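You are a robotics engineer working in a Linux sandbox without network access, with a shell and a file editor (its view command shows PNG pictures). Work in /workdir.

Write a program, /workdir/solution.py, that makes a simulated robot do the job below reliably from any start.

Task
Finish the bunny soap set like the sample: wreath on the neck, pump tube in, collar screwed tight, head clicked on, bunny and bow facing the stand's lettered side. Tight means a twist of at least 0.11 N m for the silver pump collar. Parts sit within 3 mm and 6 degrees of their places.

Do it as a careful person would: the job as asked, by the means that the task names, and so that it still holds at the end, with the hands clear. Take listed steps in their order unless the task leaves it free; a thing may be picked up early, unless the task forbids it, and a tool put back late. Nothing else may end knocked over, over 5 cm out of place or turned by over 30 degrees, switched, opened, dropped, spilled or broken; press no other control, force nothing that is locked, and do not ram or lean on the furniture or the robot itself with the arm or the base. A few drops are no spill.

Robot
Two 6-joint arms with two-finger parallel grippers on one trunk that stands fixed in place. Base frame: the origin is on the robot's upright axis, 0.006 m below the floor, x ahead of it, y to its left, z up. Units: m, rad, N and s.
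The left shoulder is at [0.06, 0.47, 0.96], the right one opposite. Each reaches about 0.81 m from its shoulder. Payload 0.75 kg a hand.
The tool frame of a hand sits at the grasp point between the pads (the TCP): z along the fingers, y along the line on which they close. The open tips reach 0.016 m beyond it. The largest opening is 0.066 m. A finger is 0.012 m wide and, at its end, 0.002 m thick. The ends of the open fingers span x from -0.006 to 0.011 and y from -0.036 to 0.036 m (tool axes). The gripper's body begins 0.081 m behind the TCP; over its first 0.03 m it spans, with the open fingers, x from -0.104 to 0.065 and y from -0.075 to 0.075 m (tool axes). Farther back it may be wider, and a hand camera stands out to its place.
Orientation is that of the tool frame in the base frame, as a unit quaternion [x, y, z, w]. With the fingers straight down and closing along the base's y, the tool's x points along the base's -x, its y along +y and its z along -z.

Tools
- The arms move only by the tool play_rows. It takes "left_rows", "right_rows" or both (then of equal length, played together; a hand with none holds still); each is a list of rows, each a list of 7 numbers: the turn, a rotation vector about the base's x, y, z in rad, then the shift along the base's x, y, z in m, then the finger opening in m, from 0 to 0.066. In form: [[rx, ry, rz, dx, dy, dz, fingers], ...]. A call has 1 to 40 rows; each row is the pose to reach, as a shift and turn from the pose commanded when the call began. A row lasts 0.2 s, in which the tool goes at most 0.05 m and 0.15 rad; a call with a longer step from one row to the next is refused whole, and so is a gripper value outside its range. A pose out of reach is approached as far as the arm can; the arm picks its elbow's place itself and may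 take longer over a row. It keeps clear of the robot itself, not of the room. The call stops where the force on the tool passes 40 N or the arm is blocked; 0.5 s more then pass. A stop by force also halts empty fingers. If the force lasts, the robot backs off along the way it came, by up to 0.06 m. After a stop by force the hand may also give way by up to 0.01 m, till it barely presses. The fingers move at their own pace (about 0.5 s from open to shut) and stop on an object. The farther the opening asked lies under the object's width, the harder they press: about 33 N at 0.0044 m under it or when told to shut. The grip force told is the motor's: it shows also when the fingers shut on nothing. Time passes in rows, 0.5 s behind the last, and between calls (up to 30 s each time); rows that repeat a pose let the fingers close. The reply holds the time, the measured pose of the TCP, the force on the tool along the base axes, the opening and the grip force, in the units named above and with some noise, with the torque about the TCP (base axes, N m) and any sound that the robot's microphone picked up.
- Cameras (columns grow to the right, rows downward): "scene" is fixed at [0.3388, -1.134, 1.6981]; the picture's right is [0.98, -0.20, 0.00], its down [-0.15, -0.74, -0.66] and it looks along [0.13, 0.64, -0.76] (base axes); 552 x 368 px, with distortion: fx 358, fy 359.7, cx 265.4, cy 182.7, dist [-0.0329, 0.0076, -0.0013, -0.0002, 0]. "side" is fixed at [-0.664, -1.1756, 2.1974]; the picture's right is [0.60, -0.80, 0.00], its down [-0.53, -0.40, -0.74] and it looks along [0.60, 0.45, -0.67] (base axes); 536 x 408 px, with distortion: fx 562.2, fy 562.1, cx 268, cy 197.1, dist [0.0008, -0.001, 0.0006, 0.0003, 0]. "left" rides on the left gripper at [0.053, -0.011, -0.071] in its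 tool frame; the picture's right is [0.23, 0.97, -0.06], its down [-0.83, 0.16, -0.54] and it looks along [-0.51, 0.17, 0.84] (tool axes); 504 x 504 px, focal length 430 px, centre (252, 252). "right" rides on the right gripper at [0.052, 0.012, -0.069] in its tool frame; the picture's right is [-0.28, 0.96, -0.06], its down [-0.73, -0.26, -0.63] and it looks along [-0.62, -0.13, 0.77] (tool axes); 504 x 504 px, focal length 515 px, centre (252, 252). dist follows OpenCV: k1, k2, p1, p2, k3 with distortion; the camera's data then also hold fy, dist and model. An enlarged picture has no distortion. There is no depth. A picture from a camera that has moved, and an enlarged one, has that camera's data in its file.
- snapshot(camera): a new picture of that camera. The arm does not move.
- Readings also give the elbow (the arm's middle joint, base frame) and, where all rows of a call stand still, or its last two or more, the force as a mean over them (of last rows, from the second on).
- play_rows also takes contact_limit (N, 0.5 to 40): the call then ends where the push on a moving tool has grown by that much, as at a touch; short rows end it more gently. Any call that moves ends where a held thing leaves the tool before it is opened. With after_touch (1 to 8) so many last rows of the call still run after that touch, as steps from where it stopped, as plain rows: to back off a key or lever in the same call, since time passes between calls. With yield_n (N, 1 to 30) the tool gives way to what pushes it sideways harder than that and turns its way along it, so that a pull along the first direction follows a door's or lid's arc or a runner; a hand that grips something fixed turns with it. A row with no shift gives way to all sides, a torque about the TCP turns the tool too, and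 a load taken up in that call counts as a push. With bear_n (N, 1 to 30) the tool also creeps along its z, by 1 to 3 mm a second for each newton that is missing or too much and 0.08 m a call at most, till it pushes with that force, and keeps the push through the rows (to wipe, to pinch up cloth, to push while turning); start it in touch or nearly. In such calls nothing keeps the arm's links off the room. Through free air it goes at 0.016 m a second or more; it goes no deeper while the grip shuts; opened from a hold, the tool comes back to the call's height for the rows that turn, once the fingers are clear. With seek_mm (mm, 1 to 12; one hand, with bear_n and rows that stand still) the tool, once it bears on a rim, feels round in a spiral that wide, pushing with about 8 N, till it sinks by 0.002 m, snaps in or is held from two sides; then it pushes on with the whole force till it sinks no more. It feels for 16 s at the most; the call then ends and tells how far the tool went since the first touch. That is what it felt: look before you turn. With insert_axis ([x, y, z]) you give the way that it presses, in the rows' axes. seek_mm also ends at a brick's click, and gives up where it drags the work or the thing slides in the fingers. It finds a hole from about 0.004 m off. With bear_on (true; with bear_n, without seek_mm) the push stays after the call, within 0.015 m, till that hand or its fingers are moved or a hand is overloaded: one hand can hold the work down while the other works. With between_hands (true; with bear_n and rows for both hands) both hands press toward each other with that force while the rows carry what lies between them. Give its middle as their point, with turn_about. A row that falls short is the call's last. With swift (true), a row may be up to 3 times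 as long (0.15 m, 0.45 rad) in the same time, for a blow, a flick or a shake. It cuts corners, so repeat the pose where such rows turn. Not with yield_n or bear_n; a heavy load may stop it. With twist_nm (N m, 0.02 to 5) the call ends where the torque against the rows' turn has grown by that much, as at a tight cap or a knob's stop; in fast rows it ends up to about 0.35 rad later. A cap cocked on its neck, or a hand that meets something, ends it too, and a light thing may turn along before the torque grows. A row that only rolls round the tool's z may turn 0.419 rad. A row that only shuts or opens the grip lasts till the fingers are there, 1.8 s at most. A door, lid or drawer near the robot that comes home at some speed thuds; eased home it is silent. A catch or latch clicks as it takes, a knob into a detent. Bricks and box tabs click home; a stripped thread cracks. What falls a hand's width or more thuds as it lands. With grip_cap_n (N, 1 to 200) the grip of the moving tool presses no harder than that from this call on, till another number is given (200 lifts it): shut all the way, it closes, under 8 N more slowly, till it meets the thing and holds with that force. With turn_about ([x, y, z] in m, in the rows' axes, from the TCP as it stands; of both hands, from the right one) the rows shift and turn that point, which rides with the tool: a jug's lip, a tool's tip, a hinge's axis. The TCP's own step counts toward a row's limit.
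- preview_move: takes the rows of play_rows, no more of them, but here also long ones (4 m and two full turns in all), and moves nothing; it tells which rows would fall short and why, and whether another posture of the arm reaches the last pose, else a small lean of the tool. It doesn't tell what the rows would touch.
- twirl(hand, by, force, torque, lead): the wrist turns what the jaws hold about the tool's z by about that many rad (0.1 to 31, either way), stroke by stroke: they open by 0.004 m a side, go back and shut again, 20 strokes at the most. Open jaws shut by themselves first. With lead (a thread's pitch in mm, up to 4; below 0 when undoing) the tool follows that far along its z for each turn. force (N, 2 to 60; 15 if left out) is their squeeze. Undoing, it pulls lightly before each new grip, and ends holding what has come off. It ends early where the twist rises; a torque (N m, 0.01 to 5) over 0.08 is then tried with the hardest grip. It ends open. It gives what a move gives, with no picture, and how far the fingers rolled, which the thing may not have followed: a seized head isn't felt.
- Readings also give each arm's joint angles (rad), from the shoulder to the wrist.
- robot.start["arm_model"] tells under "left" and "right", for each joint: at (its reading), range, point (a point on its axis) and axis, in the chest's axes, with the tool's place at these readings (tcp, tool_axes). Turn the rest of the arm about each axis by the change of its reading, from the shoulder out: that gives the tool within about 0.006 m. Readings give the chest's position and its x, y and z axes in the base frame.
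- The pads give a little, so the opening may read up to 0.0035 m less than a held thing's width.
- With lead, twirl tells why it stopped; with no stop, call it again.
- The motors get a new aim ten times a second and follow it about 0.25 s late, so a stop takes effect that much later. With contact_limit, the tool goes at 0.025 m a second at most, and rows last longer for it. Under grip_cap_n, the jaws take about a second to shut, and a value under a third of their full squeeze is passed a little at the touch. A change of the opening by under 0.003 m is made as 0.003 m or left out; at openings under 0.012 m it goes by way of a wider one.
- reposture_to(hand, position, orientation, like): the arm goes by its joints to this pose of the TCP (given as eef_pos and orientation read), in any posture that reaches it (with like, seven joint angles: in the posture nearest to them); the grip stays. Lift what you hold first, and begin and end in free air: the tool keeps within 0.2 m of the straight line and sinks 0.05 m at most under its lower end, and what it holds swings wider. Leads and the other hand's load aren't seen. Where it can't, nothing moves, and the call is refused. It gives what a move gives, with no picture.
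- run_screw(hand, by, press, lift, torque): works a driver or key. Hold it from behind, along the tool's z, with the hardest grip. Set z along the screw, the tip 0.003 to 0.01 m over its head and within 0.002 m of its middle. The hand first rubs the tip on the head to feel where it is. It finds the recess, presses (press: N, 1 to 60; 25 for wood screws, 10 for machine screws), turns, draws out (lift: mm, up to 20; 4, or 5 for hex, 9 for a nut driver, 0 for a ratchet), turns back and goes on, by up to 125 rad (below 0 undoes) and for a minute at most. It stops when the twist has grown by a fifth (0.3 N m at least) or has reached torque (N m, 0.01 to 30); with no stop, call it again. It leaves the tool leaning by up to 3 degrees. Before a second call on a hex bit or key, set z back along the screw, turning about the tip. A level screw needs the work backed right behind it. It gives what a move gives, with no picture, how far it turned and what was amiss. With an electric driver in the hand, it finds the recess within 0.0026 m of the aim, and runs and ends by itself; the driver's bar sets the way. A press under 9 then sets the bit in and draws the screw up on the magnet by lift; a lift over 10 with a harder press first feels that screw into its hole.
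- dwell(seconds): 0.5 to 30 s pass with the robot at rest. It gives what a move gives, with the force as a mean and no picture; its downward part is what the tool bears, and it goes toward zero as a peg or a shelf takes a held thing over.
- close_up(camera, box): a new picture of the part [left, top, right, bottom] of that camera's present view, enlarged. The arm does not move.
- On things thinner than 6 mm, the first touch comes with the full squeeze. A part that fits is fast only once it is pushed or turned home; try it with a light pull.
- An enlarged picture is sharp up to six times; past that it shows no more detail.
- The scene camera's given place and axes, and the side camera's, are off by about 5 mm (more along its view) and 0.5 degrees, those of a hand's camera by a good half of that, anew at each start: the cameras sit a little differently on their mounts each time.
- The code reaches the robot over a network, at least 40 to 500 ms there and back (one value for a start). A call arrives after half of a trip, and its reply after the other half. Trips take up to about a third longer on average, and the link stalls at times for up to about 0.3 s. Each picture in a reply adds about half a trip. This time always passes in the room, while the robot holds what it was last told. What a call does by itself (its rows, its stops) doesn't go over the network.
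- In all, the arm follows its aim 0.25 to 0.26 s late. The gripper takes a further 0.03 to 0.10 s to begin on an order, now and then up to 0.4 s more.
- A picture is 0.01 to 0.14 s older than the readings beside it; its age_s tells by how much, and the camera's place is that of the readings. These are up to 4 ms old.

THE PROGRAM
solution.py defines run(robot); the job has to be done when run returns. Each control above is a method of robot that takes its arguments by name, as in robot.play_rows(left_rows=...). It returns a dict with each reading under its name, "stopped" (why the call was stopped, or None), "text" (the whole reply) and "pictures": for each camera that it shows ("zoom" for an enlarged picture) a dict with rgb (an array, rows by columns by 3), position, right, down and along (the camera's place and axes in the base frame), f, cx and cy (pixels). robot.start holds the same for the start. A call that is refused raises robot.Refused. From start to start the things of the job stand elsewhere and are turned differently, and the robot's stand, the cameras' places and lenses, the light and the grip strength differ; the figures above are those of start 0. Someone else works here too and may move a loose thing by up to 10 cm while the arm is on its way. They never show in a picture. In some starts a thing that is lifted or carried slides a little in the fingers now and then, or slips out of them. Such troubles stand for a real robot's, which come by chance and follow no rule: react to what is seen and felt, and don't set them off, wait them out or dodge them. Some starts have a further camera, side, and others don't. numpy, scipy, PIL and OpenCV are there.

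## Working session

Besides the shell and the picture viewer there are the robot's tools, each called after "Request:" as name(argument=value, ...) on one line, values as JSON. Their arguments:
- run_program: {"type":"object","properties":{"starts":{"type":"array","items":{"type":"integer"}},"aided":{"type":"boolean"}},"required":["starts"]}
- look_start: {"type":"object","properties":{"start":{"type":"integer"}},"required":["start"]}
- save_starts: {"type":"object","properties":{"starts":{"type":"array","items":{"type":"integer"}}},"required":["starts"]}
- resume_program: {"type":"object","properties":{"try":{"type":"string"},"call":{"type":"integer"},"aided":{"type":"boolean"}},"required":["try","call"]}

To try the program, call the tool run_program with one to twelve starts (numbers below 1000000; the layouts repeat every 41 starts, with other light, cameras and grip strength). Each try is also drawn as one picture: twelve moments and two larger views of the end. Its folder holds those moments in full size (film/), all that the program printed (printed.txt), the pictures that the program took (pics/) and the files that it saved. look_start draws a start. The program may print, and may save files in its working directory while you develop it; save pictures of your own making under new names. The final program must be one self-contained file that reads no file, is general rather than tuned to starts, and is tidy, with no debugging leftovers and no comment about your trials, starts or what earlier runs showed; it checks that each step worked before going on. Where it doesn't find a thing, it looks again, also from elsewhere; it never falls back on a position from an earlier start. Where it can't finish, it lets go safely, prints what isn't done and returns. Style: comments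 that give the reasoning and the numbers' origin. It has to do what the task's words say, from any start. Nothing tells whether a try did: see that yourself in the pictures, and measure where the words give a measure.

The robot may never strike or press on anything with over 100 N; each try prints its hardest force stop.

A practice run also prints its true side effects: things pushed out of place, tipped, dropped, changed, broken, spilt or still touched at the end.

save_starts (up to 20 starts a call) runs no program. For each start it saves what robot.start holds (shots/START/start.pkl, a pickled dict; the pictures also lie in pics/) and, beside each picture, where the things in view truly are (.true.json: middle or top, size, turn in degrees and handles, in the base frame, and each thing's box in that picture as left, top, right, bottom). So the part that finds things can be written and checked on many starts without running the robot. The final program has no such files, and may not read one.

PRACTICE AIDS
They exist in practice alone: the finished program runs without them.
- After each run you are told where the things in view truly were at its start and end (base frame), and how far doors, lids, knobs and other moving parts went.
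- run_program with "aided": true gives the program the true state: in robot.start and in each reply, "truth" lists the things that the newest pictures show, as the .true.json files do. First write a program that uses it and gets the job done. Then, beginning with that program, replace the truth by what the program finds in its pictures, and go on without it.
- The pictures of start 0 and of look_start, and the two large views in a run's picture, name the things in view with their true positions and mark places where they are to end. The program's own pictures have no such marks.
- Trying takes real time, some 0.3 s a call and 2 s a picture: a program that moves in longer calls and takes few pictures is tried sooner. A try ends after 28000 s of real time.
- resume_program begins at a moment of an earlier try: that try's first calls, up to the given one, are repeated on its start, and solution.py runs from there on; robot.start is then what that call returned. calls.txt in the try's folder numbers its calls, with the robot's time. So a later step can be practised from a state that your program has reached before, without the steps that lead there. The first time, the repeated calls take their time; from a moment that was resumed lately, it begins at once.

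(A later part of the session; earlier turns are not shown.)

```bash
cd /workdir; ls; wc -l src/*; sed -n '943,1151p' runs/056_start205/dev.txt | cut -c1-220
```

```text
__pycache__
a1.py
a10.py
a2.py
a3.py
a4.py
a5.py
a6.py
a7.py
a8.py
a9.py
acc.py
b.sh
ba.py
d.sh
dev.py
dist.py
dl.py
ds
ds.py
ds1.txt
ds2.txt
e1.py
e2.py
e3.py
e4.py
e5.py
e6.py
e_vision.bak
ed.py
ev.py
f1.py
f10.py
f2.py
f3.py
f4.py
f5.py
f6.py
f7.py
f8.py
f9.py
fin.sh
fits.py
hs.py
hz.py
jl.py
jumps.py
kinset.pkl
lay.py
lib.py
m3.sh
mm.sh
mock.py
mock2.py
mock3.py
mods.py
mont.py
mv.py
par.json
pics
plot.py
rp.py
rp2.py
runs
s.sh
sheet.py
shots
shp.py
shp2.py
sl.py
sl2.py
sl3.py
sol_y3.py
solution.py
src
src_040
src_045
src_051
start0
t1.py
t10.py
t11.py
t12.py
t13.py
t14.py
t15.py
t16.py
t17.py
t18.py
t19.py
t2.py
t20.py
t21.py
t22.py
t23.py
t24.py
t25.py
t26.py
t26.sh
t27.py
t28.py
t29.py
t3.py
t30.py
t31.py
t32.py
t33.py
t34.py
t35.py
t36.py
t4.py
t4.sh
t5.py
t6.py
t7.py
t8.py
t9.py
tr.py
v
x1.py
x2.py
x3.py
x4.py
x5.py
x6.py
x7.py
x8.py
x9.py
xlib.py
y1.py
y2.py
y3.py
y4.py
y5.py
y6.py
y7.py
y7.sh
y8.py
y8.sh
yw.py
   230 src/a_geom.py
   127 src/b_parts.py
    78 src/c_kin.py
   161 src/d_belief.py
   353 src/e_vision.py
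   393 src/f_motion.py
   331 src/g_plan.py
   213 src/h_scout.py
   581 src/i_job.py
  2467 total
503 > grasp (left head left/h195/p48/t0/c4.5)
504 . l [ 324.1  362.3 1055.8] F 3 -1 0 T 0.04 o 28.0 0  
505 . r [ 323.  -360.5 1057.9] F -4 -1 -4 T 0.02 o 66.1 0  
506 . r [ 325.4 -359.7 1056.9] F -3 -1 -1 T 0.0 o 66.1 0  
507 . l [ 390.  -150.8  805.6] F -4 10 2 T -0.11 o 28.0 0  
508 . l [ 381.4 -160.5  812.6] F 0 -1 -2 T 0.1 o 28.0 0  
509 fit head 0.84 chi 1 0.2d 0.6mm
509 fit head 0.85 chi 0 0.3d 0.6mm
510 . l [ 382.2 -164.   807. ] F -3 4 2 T 0.05 o 28.0 0  
511 fit head 0.84 chi 1 0.2d 0.5mm
511 fit head 0.84 chi 0 0.2d 0.5mm
512 . l [ 382.6 -160.6  803.8] F -4 10 3 T -0.06 o 28.0 0  
512 trim 2.9 1 0.8 q3 0.91
513 . l [ 382.4 -160.8  796.1] F -3 9 4 T 0.06 o 28.0 0  
513 step 0.4 -0.7
514 . l [ 382.  -162.2  790.9] F -1 6 3 T 0.07 o 28.0 0  
514 step 1.4 1.8
515 . l [ 382.4 -161.5  786.1] F -1 4 3 T 0.07 o 28.0 0  
515 step 0.7 2.2
516 . l [ 382.1 -160.2  781.4] F 0 3 3 T 0.03 o 28.0 0  
516 step 0.7 -0.4
516 < sink ([ 383.5 -165.3  786.9]) = -0.0004122
517 . l [ 382.7 -159.6  779.5] F -1 2 2 T -0.03 o 20.6 6 {'grip_cap_n': 6} 
518 . l [ 382.7 -159.6  779.5] F -2 5 3 T -0.05 o 20.3 16 {'grip_cap_n': 15} 
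519 . l [ 381.7 -156.7  803. ] F 5 -12 -4 T 0.06 o 20.3 16  
520 fit head 0.67 chi 1 0.8d 1.0mm
520 fit head 0.67 chi 0 0.9d 1.4mm
520 > place (left head bottle 0)
521 . l [376.2  73.8 970. ] F 0 0 -4 T -0.15 o 20.3 17  
522 . l [377.8  75.7 968.3] F 2 -8 -2 T 0.14 o 20.3 16  
523 fit head 0.55 chi 0 0.3d 0.2mm
523 fit head 0.64 chi 3 12.4d 1.4mm
525 . r [ 307.7  -80.7 1009.5] F -4 -5 -1 T 0.06 o 66.1 0  
526 . r [ 311.1  -77.3 1015.8] F -2 -2 -2 T 0.04 o 66.1 0  
526 < view ([387.9  71.4 907. ] (bottle wreath tube collar bow head) 0.9599) = right
527 fit bottle 0.70 chi 1 0.1d 0.6mm
527 fit wreath 0.62 chi 0 0.2d 0.3mm
527 fit tube 0.69 chi 1 0.5d 0.4mm
527 fit collar 0.78 chi 0 0.5d 0.1mm
527 fit bow 0.59 chi 1 0.7d 0.3mm
527 fit bottle 0.37 chi 10 0.2d 14.1mm
527 fit wreath 0.15 chi 10 1.5d 1.9mm
527 fit tube 0.18 chi 1 0.3d 0.6mm
527 fit collar 0.19 chi 0 0.3d 0.1mm
527 fit bow 0.02 chi 1 0.3d 0.5mm
528 fit head 0.08 chi 4 0.2d 1.2mm
528 fit head 0.10 chi 2 5.2d 1.6mm
530 . l [379.4  77.5 954.1] F 1 -1 3 T 0.17 o 20.3 16  
531 . l [380.   76.4 941.9] F 0 -1 2 T 0.2 o 20.3 16  
532 fit head 0.49 chi 0 0.1d 0.1mm
532 fit head 0.69 chi 5 11.5d 3.4mm
533 fit bottle 0.70 chi 1 0.1d 0.2mm
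533 fit wreath 0.61 chi 0 0.1d 0.3mm
533 fit tube 0.71 chi 0 0.3d 0.1mm
533 fit collar 0.78 chi 0 0.3d 0.1mm
533 fit bow 0.63 chi 0 0.1d 0.1mm
533 fit bottle 0.29 chi 8 0.2d 12.9mm
533 fit wreath 0.64 chi 0 0.2d 0.1mm
533 fit tube 0.70 chi 0 0.3d 0.5mm
533 fit collar 0.78 chi 0 0.3d 0.1mm
533 fit bow 0.62 chi 0 0.1d 0.3mm
534 fit head 0.15 chi 7 1.0d 1.4mm
534 fit head 0.16 chi 2 5.7d 1.2mm
535 fit tube 0.62 chi 1 0.6d 0.4mm
535 fit bow 0.54 chi 1 0.1d 0.2mm
536 . l [375.3  75.1 947.5] F 0 1 1 T 0.01 o 20.3 16  
537 . l [375.1  74.9 951.8] F 0 2 2 T -0.08 o 20.3 16  
538 . l [374.2  74.9 952. ] F 1 2 0 T -0.08 o 20.3 16  
539 . l [373.5  75.5 952.4] F 0 2 1 T -0.07 o 20.3 16  
540 . l [373.4  75.  952.3] F -1 2 2 T 0.15 o 20.3 16  
541 . l [374.4  74.1 953.6] F -1 1 1 T 0.17 o 20.3 16  
541 trim 4.6 6 0.4 q3 1.67
542 . l [375.   70.4 948.5] F -2 7 1 T -0.08 o 20.3 16  
542 step 3.0 1.3
543 . l [371.8  71.9 942.8] F 0 -1 1 T -0.1 o 20.3 16  
543 step 1.0 1.1
544 . l [371.4  71.3 936.4] F 0 -2 4 T 0.19 o 20.3 16  
544 step 1.9 0.6
545 . l [372.5  71.1 936.8] F -3 6 6 T 0.03 o 20.3 16  
545 step 1.2 3.5
546 . l [374.1  70.8 936.8] F 0 -3 8 T 0.18 o 20.3 16  
546 step 1.9 3.5
547 . l [374.   70.5 936.8] F -1 4 3 T 0.05 o 20.3 16  
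547 < sink ([374.   69.  930.8]) = 0.003486
548 fit head 0.47 chi 1 1.2d 0.5mm
548 fit head 0.56 chi 4 12.5d 2.3mm
549 fit bottle 0.69 chi 5 0.6d 1.1mm
549 fit wreath 0.56 chi 12 0.9d 1.4mm
549 fit tube 0.60 chi 10 0.9d 1.0mm
549 fit collar 0.78 chi 5 0.9d 0.4mm
549 fit bow 0.54 chi 5 0.7d 0.5mm
549 fit bottle 0.32 chi 12 0.4d 16.7mm
549 fit wreath 0.56 chi 2 0.9d 2.8mm
549 fit tube 0.60 chi 2 0.6d 0.6mm
549 fit collar 0.79 chi 1 0.6d 0.4mm
549 fit bow 0.56 chi 1 0.4d 0.2mm
550 fit head 0.13 chi 9 0.5d 1.1mm
550 fit head 0.22 chi 5 8.4d 1.6mm
551 fit tube 0.63 chi 5 0.5d 0.6mm
551 fit bow 0.63 chi 3 0.6d 0.3mm
552 . l [374.1  69.8 954.8] F 1 -1 -4 T -0.16 o 20.3 16  
553 . l [375.5  72.9 945.6] F 2 -5 -3 T 0.08 o 20.3 16  
554 fit head 0.51 chi 1 0.9d 0.3mm
554 fit head 0.62 chi 4 14.3d 1.9mm
555 fit bottle 0.62 chi 6 0.4d 1.6mm
555 fit wreath 0.60 chi 7 0.5d 1.2mm
555 fit tube 0.74 chi 4 0.4d 0.7mm
555 fit collar 0.74 chi 1 0.6d 0.2mm
555 fit bow 0.62 chi 4 0.7d 0.5mm
555 fit bottle 0.33 chi 11 0.3d 15.4mm
555 fit wreath 0.61 chi 1 0.5d 2.6mm
555 fit tube 0.74 chi 0 0.2d 0.4mm
555 fit collar 0.74 chi 1 0.5d 0.2mm
555 fit bow 0.64 chi 1 0.6d 0.3mm
556 fit head 0.03 chi 3 0.4d 0.5mm
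556 fit head 0.14 chi 5 5.9d 3.9mm
557 fit tube 0.64 chi 7 0.3d 0.6mm
557 fit bow 0.57 chi 3 0.2d 0.3mm
558 . l [376.5  73.5 952.3] F 2 -5 -2 T -0.06 o 20.3 16  
559 . l [375.1  74.2 953.5] F 3 -5 -2 T -0.07 o 20.3 16  
560 . l [374.1  74.1 953.6] F 2 -4 -2 T -0.09 o 20.3 16  
561 . l [373.3  73.7 953.5] F 0 -1 -3 T -0.1 o 20.3 16  
562 . l [373.3  73.3 953.5] F 1 -3 -2 T 0.14 o 20.3 16  
563 . l [373.4  73.1 953.5] F 1 -5 -2 T 0.18 o 20.3 16  
563 trim 2.0 6 0.5 q3 1.65
564 . l [371.   76.6 945.5] F 3 -6 -3 T 0.17 o 20.3 16  
564 step 1.5 -1.7
565 . l [371.6  74.9 942.3] F 0 -2 2 T 0.2 o 20.3 16  
565 step 1.1 3.7
566 . l [372.2  75.  936.2] F 0 2 3 T -0.04 o 20.3 16  
566 step 0.9 0.8
567 . l [372.   75.3 936.1] F 0 0 5 T -0.06 o 20.3 16  
567 step 0.4 3.0
568 . l [371.8  74.5 935. ] F -1 3 8 T -0.11 o 20.3 16  
568 step 1.2 1.9
569 . l [370.6  74.5 934.3] F 1 -1 4 T -0.03 o 20.3 16  
569 < sink ([372.3  72.9 931.3]) = 0.0019
570 fit head 0.31 chi 9 1.9d 0.8mm
570 fit head 0.41 chi 4 10.9d 5.9mm
571 fit bottle 0.60 chi 1 0.1d 0.4mm
571 fit wreath 0.60 chi 0 0.1d 0.2mm
571 fit tube 0.74 chi 0 0.2d 0.1mm
571 fit collar 0.79 chi 0 0.2d 0.1mm
571 fit bow 0.52 chi 0 0.3d 0.1mm
571 fit bottle 0.33 chi 10 0.4d 15.2mm
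571 fit wreath 0.64 chi 0 0.3d 0.7mm
571 fit tube 0.74 chi 0 0.1d 0.3mm
571 fit collar 0.79 chi 0 0.2d 0.3mm
571 fit bow 0.55 chi 0 0.3d 0.1mm
572 fit head 0.06 chi 1 0.3d 0.2mm
572 fit head 0.13 chi 4 5.9d 3.4mm
573 fit tube 0.67 chi 1 0.1d 0.3mm
573 fit collar 0.60 chi 1 0.1d 0.4mm
573 fit bow 0.60 chi 0 0.2d 0.1mm
574 . l [369.4  73.3 953.3] F 0 -1 -4 T -0.18 o 20.3 16  
575 . l [371.6  76.2 948.8] F -2 5 1 T -0.09 o 20.3 16  
576 fit head 0.36 chi 1 1.1d 0.2mm
576 fit head 0.38 chi 1 1.8d 2.5mm
577 fit wreath 0.59 chi 0 0.1d 0.4mm
577 fit tube 0.70 chi 0 0.2d 0.1mm
577 fit collar 0.80 chi 0 0.3d 0.0mm
577 fit bow 0.61 chi 4 0.8d 0.6mm
577 fit wreath 0.62 chi 0 0.2d 0.8mm
577 fit tube 0.70 chi 0 0.1d 0.5mm
577 fit collar 0.80 chi 0 0.2d 0.1mm
577 fit bow 0.64 chi 5 0.8d 0.7mm
578 fit head 0.03 chi 3 0.3d 0.5mm
578 fit head 0.15 chi 11 7.7d 7.1mm
579 fit tube 0.74 chi 0 0.7d 0.1mm
579 fit bow 0.85 chi 0 0.1d 0.1mm
580 . l [370.8  75.8 949. ] F 0 2 1 T -0.07 o 20.3 16  
581 . l [369.6  75.6 949.5] F 0 1 1 T -0.13 o 20.3 16  
582 . l [368.1  76.  950.1] F 1 3 1 T -0.15 o 20.3 16  
583 . l [367.7  76.  949.3] F -2 2 2 T 0.06 o 20.3 16  
584 . l [367.2  76.2 947.8] F -2 4 1 T 0.09 o 20.3 16  
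585 . l [367.7  75.5 947.3] F -2 2 2 T 0.15 o 20.3 16  
585 trim 3.0 6 1.2 q3 1.68
586 . l [367.6  77.8 941. ] F 0 0 3 T 0.19 o 20.3 16  
586 step 1.7 0.6
587 . l [369.5  76.5 936.5] F 0 -2 4 T 0.19 o 20.3 16  
587 step 1.2 1.5
588 . l [369.3  76.6 936.2] F -1 4 6 T -0.02 o 20.3 17  
588 step 1.0 1.2
589 . l [368.9  76.5 936. ] F -2 4 5 T -0.02 o 20.3 16  
589 step 0.5 1.0
590 . l [369.   76.  935.6] F 1 -2 7 T 0.19 o 20.3 16  
590 step 0.7 0.6
591 . l [368.8  76.3 935.1] F 1 -4 4 T -0.09 o 19.9 16  
591 < sink ([369.2  73.  932.9]) = 0.0006398
592 fit head 0.26 chi 2 1.5d 0.2mm
592 fit head 0.35 chi 21 26.0d 7.1mm
593 fit bottle 0.61 chi 2 0.4d 0.8mm
593 fit wreath 0.58 chi 2 0.3d 0.6mm
593 fit tube 0.73 chi 2 0.4d 0.5mm
593 fit collar 0.81 chi 1 0.4d 0.2mm
593 fit bow 0.59 chi 2 0.4d 0.3mm
593 fit bottle 0.33 chi 12 0.3d 16.4mm
593 fit wreath 0.62 chi 0 0.4d 1.3mm
593 fit tube 0.73 chi 0 0.4d 0.3mm
593 fit collar 0.81 chi 0 0.3d 0.4mm
593 fit bow 0.60 chi 0 0.2d 0.1mm
594 fit head 0.01 chi 5 0.5d 1.5mm
594 fit head 0.21 chi 12 6.0d 6.9mm
595 fit tube 0.63 chi 1 0.5d 0.2mm
595 fit collar 0.52 chi 1 0.0d 0.2mm
595 fit bow 0.60 chi 1 0.5d 0.2mm
595 < sink ([370.4  71.9 932.9]) = 0.0001769
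595 > release (left bottle)
596 ! l [368.8  76.3 935.1] F 1 1 1 T -0.11 o 26.9 0  {'heard': 'thud, thud'}
```

```bash
cd /workdir; cat src/i_job.py
```

```text
# ----------------------------------------------------------------------------------------------
# The job
# ----------------------------------------------------------------------------------------------

TURNS = {'wreath': ALL_ROUND, 'tube': ALL_ROUND, 'collar': ALL_ROUND, 'soap': (0, 12)}
JOLT = spread(6, 10, 3, 3)  # of a part that slides in the fingers or tumbles from them
SWAY = spread(4, 0, 2, 2)  # of one whose turn is seen better in another picture
NUDGE = spread(2, 10, .8, .8)  # of one within the play of its seat
HUNG = pose((0, 0, .007), (23 * DEG, 0, 0))  # the bow with its back on the boss and its loops on the collar
THREAD = 3.  # nominal mm a turn
TIGHT = .26  # N m: the 0.11 asked for, and as much again and more for the friction in the reading


class Job:
    def __init__(self, robot):
        self.robot, self.belief = robot, Belief(robot.start)
        self.eyes = Eyes(robot, self.belief)
        self.arms = {side: Arm(robot, self.belief, side) for side in SIGN}
        self.planner = Planner(self.belief, self.eyes, self.arms)
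        self.scout = Scout(self.belief, self.eyes, self.arms, self.planner)
        self.held = None  # the Move with which a hand holds its load
        self.worker = None  # the side that screws and clicks
        self.front_known = False  # the bottle's outline doesn't tell where the bunny is
        self.rests = {'collar': 119.3, 'head': 157.}  # their heights on thread and stem, till they are fast

    # -- Taking a part from here to there --

    def seat(self, name):
        belief, (onto, (x, y, z)) = self.belief, SEATS[name]

        def at():
            place = np.array([x, y, self.rests.get(name, z)]) * belief.mm
            if name in ('bow', 'head'):  # these go over the tube, which has some play in the neck
                place[:2] = moved(belief.between(onto, 'tube'), UP * (place[2] - NECK_TOP * belief.mm))[:2]
            return belief.where(onto) @ pose(place)

        return Target(onto, at, TURNS.get(name, (0,)))

    def check(self, side, name, shift=.7):
        """Makes sure that a thing still stands where it did, give or take `shift` mm. Returns what
        was seen of it and of all that is on it."""
        family = self.belief.family(name)
        self.belief.loosen(name, spread(0, 1, shift, 0))
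        for rider in family[1:]:
            self.belief.loosen(rider, spread(.2, 1, .25, .1))
        # In a posture unlike those before, the camera may be farther off than the belief allows for.
        jolt = [(name, spread(0, 0, 3, 0)), (side + ' flex', spread(.4, .4, 4, 5))]
        seen = self.eyes.look(side, *family, jolts=[jolt])
        if not seen:
            raise Lost(name)
        return seen

    def roll_call(self, place):
        """A thing may have been moved unseen, by up to 10 cm. All that could have got in the way at
        a place (within 7 cm of it) have to be seen where they were."""
        belief, side = self.belief, None
        for name in [name for name in SEARCH if name not in self.scout.missing and belief.parent[name] is None]:
            middle = moved(belief.where(name), self.eyes.shape(name, whole=True).middle * belief.mm)
            if name != 'tube' and norm((middle - place)[:2]) < .17:
                with contextlib.suppress(NoWay):
                    if side is None or self.eyes.share(self.eyes.frame(side, WIDEST), name) < .7:
                        side = self.scout.view(middle, [*belief.family(name), 'tube'], 25 * DEG, distance=.28)
                    self.check(side, name, 1.5)

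    def check_load(self, arm):
        """Sees how a part lies in the fingers; if not as it did, it may have slid."""
        name = arm.load
        self.belief.loosen(name, spread(1, 1, .3, .3))
        self.eyes.look(arm.side, *self.belief.family(name)[::-1], jolts=[[(name, JOLT)]])
        if not self.holds(arm):
            raise Trouble(f'the {name} has slipped')

    def holds(self, arm):
        """The opening reads up to 3.5 mm under the width."""
        return -6 * MM < arm.posture.opening - self.planner.width(arm.load, self.held.heading) < 3 * MM

    def hover(self, arm, at, height, look, point=TIPS, within=.7 * MM):
        """Brings the tool exactly over at(), coming from above and looking on the way."""
        for extra in (7 * MM, 0):
            if arm.pose[2, 3] - at()[2, 3] > height + 2 * extra or not extra:
                arm.glide(raised(at(), height + extra))
        look()
        arm.trim(raised(at(), arm.pose[2, 3] - at()[2, 3]), point, within)

    def enter(self, arm, at, height, depth, look, point, within, short, tries, snug=False):
        """Hovers at a height and goes down past a rim to `depth`. Stopping `short` of that means
        that it has met the rim, which may just be a jerk of the joints; so it tries again. Drawing
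        back from a snug fit may lift the bottle for a while, which misleads the next try."""
        for again in range(tries):
            self.hover(arm, at, height, look, point, within)
            entered = arm.sink(raised(at(), depth)) < short
            if snug and (again or not entered):
                entered = self.work_in(arm, at, look)
            if entered:
                return True
            arm.glide(raised(arm.pose, .02))
        return False

    def work_in(self, arm, at, look):
        """A millimetre off, the head jams on the stem's chamfer, and wiggling gets it on. Farther
        off, it would only tip in the fingers. True once it is seen to be on."""
        for wiggles in (1, 1, 0):
            look()
            miss = apart(self.seat('head').at(), self.belief.where('head'))
            if norm(miss[:2]) > 5 * DEG or norm(miss[3:5]) > 2.2 * MM:
                return False
            if miss[5] < 2.5 * MM:
                return True
            left = arm.sink(at(), wiggles)
        return left < 3 * MM

    def grasp(self, arm, name, move):
        belief, gate, force = self.belief, self.planner.gate(name), self.planner.grip(name).force

        def at():
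            return belief.where(name) @ self.planner.grasp(name, move.heading, move.pitch)

        def look():
            if self.eyes.share(self.eyes.frame(arm.side, arm.opening), name) > .15:
                self.check(arm.side, name)

        self.planner.failed.append((name, move))
        arm.fingers(self.planner.opening(name, move.heading))
        self.scout.go(arm, raised(at(), gate + .02))
        look()
        if not self.enter(arm, at, gate, 0, look, TIPS, (.5 if name == 'wreath' else .8) * MM, 4 * MM, 2):
            raise Trouble(f'the fingers did not get round the {name}')
        for cap in sorted({6, force}):  # a weak grip closes slowly, and doesn't jolt loose parts
            arm.fingers(0, grip_cap_n=cap)
        belief.hand_over(name, arm.side, spread(1.5, 3, 1, .7))
        self.held = move
        if not self.holds(arm):
            raise Trouble(f'the fingers missed the {name}')
        self.planner.failed.pop()

    def pick(self, arm, name, move):
        self.grasp(arm, name, move)
        arm.glide(raised(arm.pose, self.planner.lift(name)))
        self.check_load(arm)

    def place(self, arm, name, target, turn):
        belief, onto = self.belief, target.onto
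        watcher = arm.side

        def at():
            return target.at() @ about_z(HEADINGS[turn]) @ belief.between(name, arm.side)

        def fetch_watcher():
            return self.scout.view(target.at()[:3, 3] + UP * (.02 if onto == 'stand' else -.005),
                                   belief.family(onto) + belief.family(name), 55 * DEG, distance=.2)

        def look():
            nonlocal watcher
            self.check_load(arm)
            if onto and watcher == arm.side:
                try:
                    return self.check(watcher, onto)
                except Lost:  # the load may hide it
                    watcher = fetch_watcher()
            if onto:
                self.check(watcher, onto)
                self.eyes.look(watcher, name, jolts=[[(name, SWAY)]])
                self.eyes.look(arm.side, *belief.family(onto))

        self.scout.go(arm, raised(at(), self.planner.lift(name)))
        if onto and name == 'bottle':  # its belly hides its foot from the hand that carries it
            watcher = fetch_watcher()
        look()
        # Beside the soap the fingers' ends may meet the stand; a bottle held by its belly may land on its rim.
        short = {'soap': 4.5, 'fallen bottle': 11}.get(name, 3) * MM
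        for height, within in GATES[name] if onto else [(7, 3)]:
            if not self.enter(arm, at, height * belief.mm, max(height - 13, 0) * belief.mm, look,
                              belief.between(arm.side, name)[:3, 3], within * MM, short, 4, onto and name == 'head'):
                raise Trouble(f'the {name} does not go in')
        if arm.sink(at()) > short + .5 * MM:
            raise Trouble(f'the {name} sticks short of its place')
        return self.release(arm, onto)

    def release(self, arm, onto):
        """Lets go, and looks where the part has settled. True if it shows."""
        belief, name = self.belief, arm.load
        if name == 'fallen bottle' and tilt_of(belief.where(name)) > 1:
            self.leave_standing(arm)
            return False
        if onto:
            belief.loosen(onto, spread(0, 1, 1.5, 0))  # it gives way as a part goes in
            belief.hand_over(name, onto, spread(1.5, 2, 1, 1.5))
        else:
            belief.stand_on_table(name)
        opening, self.held = self.planner.opening(name, self.held.heading), None
        arm.fingers(opening)
        arm.glide(raised(arm.pose, self.planner.gate(name) + .012))
        jolt = [(name, SWAY if name == 'bottle' else JOLT)]
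        seen = self.eyes.look(arm.side, *belief.family(onto or name), jolts=[jolt])
        return any(part in seen for part in belief.family(name))

    def bring(self, name, target):
        """Takes a part to a target, by way of the table if need be. True if it is seen there."""
        for _ in range(3):
            move, stop = self.planner.choose(name, target, self.held)
            arm = self.arms[move.side]
            if stop.onto is None:
                self.roll_call(stop.at()[:3, 3])
            if not self.held:
                if name in dict(self.planner.failed):
                    self.roll_call(self.belief.where(name)[:3, 3])
                self.pick(arm, name, move)
            self.planner.failed.append((name, self.held))
            seen = self.place(arm, name, stop, move.turn)
            self.planner.failed.pop()
            if stop is target:
                return seen
        raise Trouble(f'the {name} does not get to its place')

    def error(self, name, fast=False):
        """How far a part is from where it should be by now, or once it is fast: mm, and degrees."""
        onto, (x, y, z) = SEATS[name]
        T = self.belief.between(onto, name)
        turn = wrap(yaw_of(T), 2 * np.pi / len(TURNS.get(name, (0,)))) * (TURNS.get(name) is not ALL_ROUND)
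        height = np.clip(T[2, 3] / self.belief.mm, z, z if fast else self.rests.get(name, z))
        return norm(T[:3, 3] - np.array([x, y, height]) * self.belief.mm) / MM, np.hypot(tilt_of(T), turn) / DEG

    def sits(self, name):
        """Within the task's 3 mm and 6 degrees, less what a turn may be misjudged by: up to 2 degrees
        for the bunny. What has caught on thread or stem stays: lifting it would lift the bottle."""
        if self.belief.parent[name] != SEATS[name][0]:
            return False
        shift, turn = self.error(name)
        return shift < 5 if name in self.rests else shift < 3 and turn < (4 if name == 'bottle' else 5.5)

    def swings(self, name):
        """The jolts of a loose ring: it may have swung any way round, and the bow may hang on the boss."""
        seated = inv(self.belief.where(name)) @ self.seat(name).at()
        tilts = [pose()] + [HUNG] * (name == 'bow')
        return [[(name, NUDGE, seated @ about_z(turn) @ tilt)] for turn in HEADINGS for tilt in tilts]

    def inspect(self, name, test=None, slant=55 * DEG):
        """Looks at a part that has been put on, from one side after another, till it is clearly seen
        to sit, or to pass another test. Returns whether it does."""
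        belief, onto, test, best = self.belief, self.belief.parent[name], test or self.sits, 0
        for azimuth in (None, -np.pi / 2, np.pi / 2):
            side = self.scout.view(belief.where(name)[:3, 3] + UP * .01, belief.family(onto), slant, azimuth)
            if not best:
                belief.loosen(name, spread(2, 1 if name == 'bottle' else 3, 1.5, 2))
            seen = self.check(side, onto)
            if name in ('wreath', 'bow') and max(best, seen.get(name, 0)) < Eyes.CLEAR:
                seen.update(self.eyes.look(side, name, jolts=self.swings(name), margin=18 * MM))
            elif name in ('bow', 'head'):
                seen.update(self.eyes.look(side, name, jolts=[[(name, NUDGE)]]))
            best = max(best, *(seen.get(part, 0) for part in belief.family(name)))
            if best > Eyes.CLEAR and test(name):
                break
        if not best:
            raise Lost(name)
        return test(name)

    def askew(self, name):
        """The turn that the bow or the head lacks to the bottle and, once that is on it, the stand."""
        belief = self.belief
        turns = [yaw_of(belief.between(name, other)) for other in ('bottle', belief.parent['bottle']) if other]
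        return np.mean(np.unwrap(turns))

    def faces_front(self, name, within):
        """Judged from above: from the side, a turn looks much like a tilt."""
        def test(part):
            return abs(self.askew(part)) < within * DEG and tilt_of(self.belief.where(part)) < tilt_of(HUNG) / 2

        return self.inspect(name, test, 15 * DEG)

    def make_way(self, name):
        """Moves what bars the way. The bottle can't be carried between bow and head, as the loops
        cover the collar; so it makes way for the head before the bow goes on."""
        loose = [other for other in SEATS if self.belief.parent[other] is None and other not in (name, 'tube')
                 and (other, name) != ('bottle', 'head')]
        for part, movable in [('head', ['bottle'])] * (name == 'bow') + [(name, loose)]:
            clearing = self.planner.clearing(part, self.seat(part), movable)
            if clearing:
                self.bring(*clearing)

    def put_on(self, name):
        if self.sits(name):
            return
        if not self.held:
            self.make_way(name)
            if name not in TURNS:
                self.find_front()
        if not (self.bring(name, self.seat(name)) and self.sits(name) or self.inspect(name)):
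            raise Trouble('the {} sits {:.1f} mm and {:.0f} degrees off'.format(name, *self.error(name)))

    # -- The other steps --

    def make_room(self):
        """The hand nearer to the tube works from above; the bottle goes where the other can hold it."""
        self.put_on('wreath')  # again, if it has come off as the bottle fell
        tube = self.belief.where('tube')[:3, 3]
        self.worker = min(SIGN, key=lambda side: norm(tube - SHOULDER[side]))
        place = self.planner.bench(self.worker)[0]
        if place is not None:
            self.bring('bottle', self.planner.on_table(place, turns=ALL_ROUND))

    def made_fast(self, name):
        del self.rests[name]
        self.planner.handle = name

    def above(self, name, height, roll=0.):
        """The worker's tool on a part's axis, the fingers' ends at that height, the wrist rolled."""
        place = moved(self.belief.where(name), UP * height * self.belief.mm)
        return pose(place + UP * TIPS[2]) @ leaning(self.arms[self.worker].heading(place) - roll, 0)

    def hold_bottle(self, helper):
        belief, heading = self.belief, self.planner.bench(self.worker)[1]

        def at(back):
            return self.planner.side_hold(belief.where('bottle')[:3, 3], heading) @ pose(-UP * back)

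        self.arms[self.worker].park()
        helper.fingers(WIDEST)
        helper.bend_wrist(-1)
        helper.travel(at(.07))
        for back in (.05, .03):
            self.check(helper.side, 'bottle')
            helper.glide(at(back))
        self.check(helper.side, 'bottle')
        for back in (.018, .008, 0, 0):
            helper.glide(at(back))
        helper.fingers(0, grip_cap_n=20)
        belief.loosen('bottle', spread(0, 2, 1.5, 0))
        if helper.posture.opening < 46 * belief.mm:  # the belly is 55 wide there
            raise Trouble('the helping hand missed the bottle')

    def stroke(self, arm):
        """Turns the gripped collar as far as the wrist goes. True once it is tight."""
        def room():
            return HIGHEST[5] - SIGN[arm.side] * arm.q[5]

        arm.press(4)  # for the thread to catch
        arm.roll(.04, .02)
        idle = min(arm.posture.torque[2], .1)
        while room() > .4:
            # Slow rows, because the stop comes a quarter of a second late and the seat is hard.
            if arm.roll(min(room() - .3, 2.7), .07, THREAD * self.belief.mm, twist_nm=.1)['stopped']:
                twists = []
                for _ in range(14):
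                    arm.roll(.015)
                    twists.append(arm.posture.torque[2] - idle)
                    if np.mean(twists[-2:]) > TIGHT:
                        arm.roll(-.035)  # lets the wrist's spring unwind
                        return True
        return False

    def screw(self):
        belief, arm, helper = self.belief, self.arms[self.worker], self.arms[OTHER[self.worker]]
        self.hold_bottle(helper)

        def at():
            return self.above('collar', GRIPS['collar'].tips, -2.75)

        arm.fingers(self.planner.opening('collar') + 2 * LEEWAY)
        arm.travel(raised(at(), .055))
        self.check(arm.side, 'bottle')
        for _ in range(5):
            self.hover(arm, at, .012, lambda: self.check(arm.side, 'bottle'), UP * TIPS[2], .5 * MM)
            arm.sink(at())
            free = arm.bias
            arm.fingers(0, grip_cap_n=HARD)
            tight = self.stroke(arm)
            arm.send([arm.q], arm.bias if tight else free)
            arm.fingers(self.planner.opening('collar') + 2 * LEEWAY)
            arm.glide(raised(arm.pose, .055 if tight else .022))
            belief.loosen('collar', spread(1, 0, .5, 3))
            belief.loosen('tube', spread(1, 0, .7, .3))
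            belief.loosen('wreath', spread(0, 5, .3, 0))
            self.check(arm.side, 'bottle', 1.5)
            if tight:
                break
            arm.roll(SIGN[arm.side] * (arm.solve(at()) - arm.q)[5])
        self.let_go(helper)
        self.check(arm.side, 'bottle', 1.5)
        if not tight or self.error('collar', fast=True)[0] > 2.5:
            raise Trouble('the collar does not run down its thread')
        self.made_fast('collar')

    def find_bunny(self, azimuths=None):
        """Looks at the belly toward one azimuth after another, or else face to face, until the
        bunny shows. Once the bow is on, it and all else turn with the bottle."""
        belief = self.belief
        for azimuth in azimuths or [yaw_of(belief.where('bottle')) / DEG + 90]:
            side = self.scout.view((belief.where('bottle') @ belief.up(85))[:3, 3], belief.family('bottle'),
                                   70 * DEG, azimuth * DEG)
            self.check(side, 'bottle')
            angle = self.eyes.bunny(self.eyes.close_up(side, 'bottle'))
            if angle is not None:
                belief.turn_axes('bottle', angle, [] if belief.parent['bow'] == 'bottle' else belief.riders('bottle'))
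                return True
        return False

    def find_front(self):
        """Measured anew each time, since the light bottle may turn as a part goes on."""
        belief = self.belief
        if not (self.front_known or self.find_bunny([0, -75, 75, -150, 150]) or belief.parent['bow']):
            T = belief.where('bottle')
            self.bring('bottle', self.planner.on_table(T[:3, 3], yaw_of(T), range(9, 16)))  # about face
            raise Trouble('the bunny does not show')
        if belief.parent['head'] and not self.front_known:  # a fall may have swung the bow round
            for _ in range(5):
                if self.faces_front('bow', 15) or not self.straighten_bow():
                    break
        self.find_bunny()
        self.front_known = True
        if belief.parent['head']:  # the hand that carries the bottle sees little but the spout
            self.faces_front('head', 6)

    def click(self):
        """Presses the head home with the shut fingers' ends: held by its sides, it would slide."""
        self.worker, roll = self.planner.presser(self.worker)
        belief, arm = self.belief, self.arms[self.worker]

        def at():
            return self.above('head', 17.7, roll) @ pose(-TIPS * [1, 0, 0])

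        self.scout.go(arm, raised(at(), .025))
        self.check(arm.side, 'bottle')
        arm.fingers(.006)
        self.hover(arm, at, .006, lambda: self.check(arm.side, 'bottle'))
        arm.sink(at())
        free, top = arm.bias, at()
        for _ in range(16):
            if arm.press(2.5, top).get('heard') or arm.posture.force[2] > 33:
                break
        sunk = top[2, 3] - arm.pose[2, 3]
        arm.send([arm.q] * 2, free)
        arm.glide(raised(arm.pose, .025))
        belief.put('head', 'bottle', lambda: raised(belief.between('bottle', 'head'), -sunk))
        if not self.inspect('head', lambda name: self.error(name, fast=True)[0] < 2.5):
            raise Trouble('the head has not clicked on')
        self.made_fast('head')

    def straighten_bow(self):
        """Under the head it can't be taken off any more. It is drawn back off the boss if it hangs
        there, or else turned just clear of the collar, as far as one grasp goes. False if no hand gets at it."""
        belief, hung = self.belief, tilt_of(self.belief.where('bow')) > tilt_of(HUNG) / 2
        move = self.planner.twist(0 if hung else wrap(self.askew('bow')))
        if move.cost == np.inf:
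            return False
        arm, yaw = self.arms[move.side], yaw_of(belief.where('bow'))
        try:
            self.grasp(arm, 'bow', move)
            grip = belief.between('bow', arm.side)  # the head hides too much of the bow to measure this
            arm.glide(belief.where('bow') @ pose((0, 3 * MM * hung, 2 * MM)) @ grip)
            for turn in [*np.arange(0, move.turn, np.copysign(.25, move.turn)), move.turn, move.turn]:
                arm.glide(pose(self.seat('bow').at()[:3, 3] + UP * 2 * MM, UP * (yaw + turn)) @ grip)
        finally:
            if self.held:
                self.release(arm, 'bottle')
        return True

    def look_over(self):
        """While the bottle was carried, loose parts may have shifted and it may have turned."""
        for _ in range(3):
            self.find_bunny()
            for name in ('bottle', 'soap'):
                self.inspect(name)
                self.put_on(name)
            if self.faces_front('bow', 4) or not self.straighten_bow():
                break
        self.faces_front('head', 5)
        wrong = [name for name in SEATS if not (self.sits(name) or self.inspect(name))]
        if wrong:
            raise Trouble('out of place: ' + ', '.join(wrong))

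    # -- When something goes wrong --

    def let_go(self, arm):
        """The helping hand opens and draws back the way it came."""
        arm.fingers(WIDEST)
        arm.glide(arm.pose @ pose(-UP * .07))

    def leave_standing(self, arm):
        """The bottle is on its foot again, facing any way."""
        belief, self.held = self.belief, None
        belief.put('bottle', None, lambda: pose(moved(belief.where('fallen bottle'), LYING[:3, 3] * belief.mm)))
        belief.stand_on_table('bottle')
        self.scout.found('bottle')
        self.let_go(arm)

    def find_things(self):
        """Finds what is missing, and stands the bottle up if it has fallen over."""
        self.scout.find()
        self.planner.field = self.planner.field or ConvexHull(self.belief.ground)
        if self.scout.toppled:
            self.bring('fallen bottle', self.planner.upright())
            if self.belief.parent['wreath'] == 'bottle':
                self.inspect('wreath')

    def unclench(self, arm):
        if not arm.load and arm.opening == 0:
            arm.fingers(arm.posture.opening + 3 * LEEWAY)

    def withdraw(self, arm):
        """Out from between the things: straight up, as far as the arm goes."""
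        if arm.bent < 0:
            return self.let_go(arm)
        for height in np.arange(self.belief.table + .3 - arm.pose[2, 3], .01, -.02):
            if arm.reaches(raised(arm.pose, height), arm.slack - .05) is not None:
                return arm.glide(raised(arm.pose, height), step=.015)

    def recover(self, trouble):
        """Gets the hands clear, and marks what has to be looked for."""
        belief, lost = self.belief, {trouble.name} if isinstance(trouble, Lost) else set()
        if 'tube' in lost and belief.parent['tube'] is None:
            lost.add('holder')
        if not self.rests:  # nothing comes off the bottle any more
            lost -= set(belief.riders('bottle'))
        for arm in self.arms.values():
            if arm.load and not self.holds(arm):
                lost.add(arm.load)
                self.scout.dropped.add(arm.load)
                belief.stand_on_table(arm.load)
                self.held = None
        for way in (self.unclench, self.withdraw, Arm.park):
            for arm in sorted(self.arms.values(), key=lambda arm: -arm.pose[2, 3]):
                self.try_to(f'{arm.side} hand clear', lambda: way(arm))
        for name in lost:
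            self.scout.lose(name)
        self.front_known &= 'bottle' not in lost

    def set_down(self):
        """Puts what a hand still holds on the freest place of the table that it can reach."""
        name = self.arms[self.held.side].load
        places, room = self.planner.spots(name)
        for place in places[np.argsort(-room)[::len(room) // 8 + 1]]:
            target = self.planner.on_table(place, turns=ALL_ROUND)
            self.recover(self.try_to(f'{name} set down', lambda: self.bring(name, target)))
            if not self.held:
                break

    def try_to(self, title, action):
        """Returns the trouble, if there was any."""
        try:
            action()
        except (Trouble, self.robot.Refused, np.linalg.LinAlgError) as trouble:
            print(f'{title}: {trouble}')
            return trouble.with_traceback(None)  # which would keep its pictures alive

    def attempt(self, title, step):
        for _ in range(5):
            trouble = self.try_to(title, self.find_things) or self.try_to(title, step)
            if not trouble:
                return True
            self.recover(trouble)
        return False

    def steps(self):
        return [
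            ('wreath on the neck', lambda: self.put_on('wreath')),
            ('bottle within both hands\' reach', self.make_room),
            ('pump tube in', lambda: self.put_on('tube')),
            ('collar on', lambda: self.put_on('collar')),
            ('collar screwed tight', self.screw),
            ('bow on', lambda: self.put_on('bow')),
            ('head on', lambda: self.put_on('head')),
            ('head clicked', self.click),
            ('soap on the stand', lambda: self.put_on('soap')),
            ('bottle on the stand', lambda: self.put_on('bottle')),
            ('all parts in their places', self.look_over),
        ]

    def run(self):
        steps = self.steps()
        while steps and self.attempt(*steps[0]):
            steps.pop(0)
        if self.held:
            self.set_down()
        self.recover(None)
        print('Not done: ' + ', '.join(title for title, _ in steps) if steps else 'The soap set is finished.')


def run(robot):
    Job(robot).run()
```

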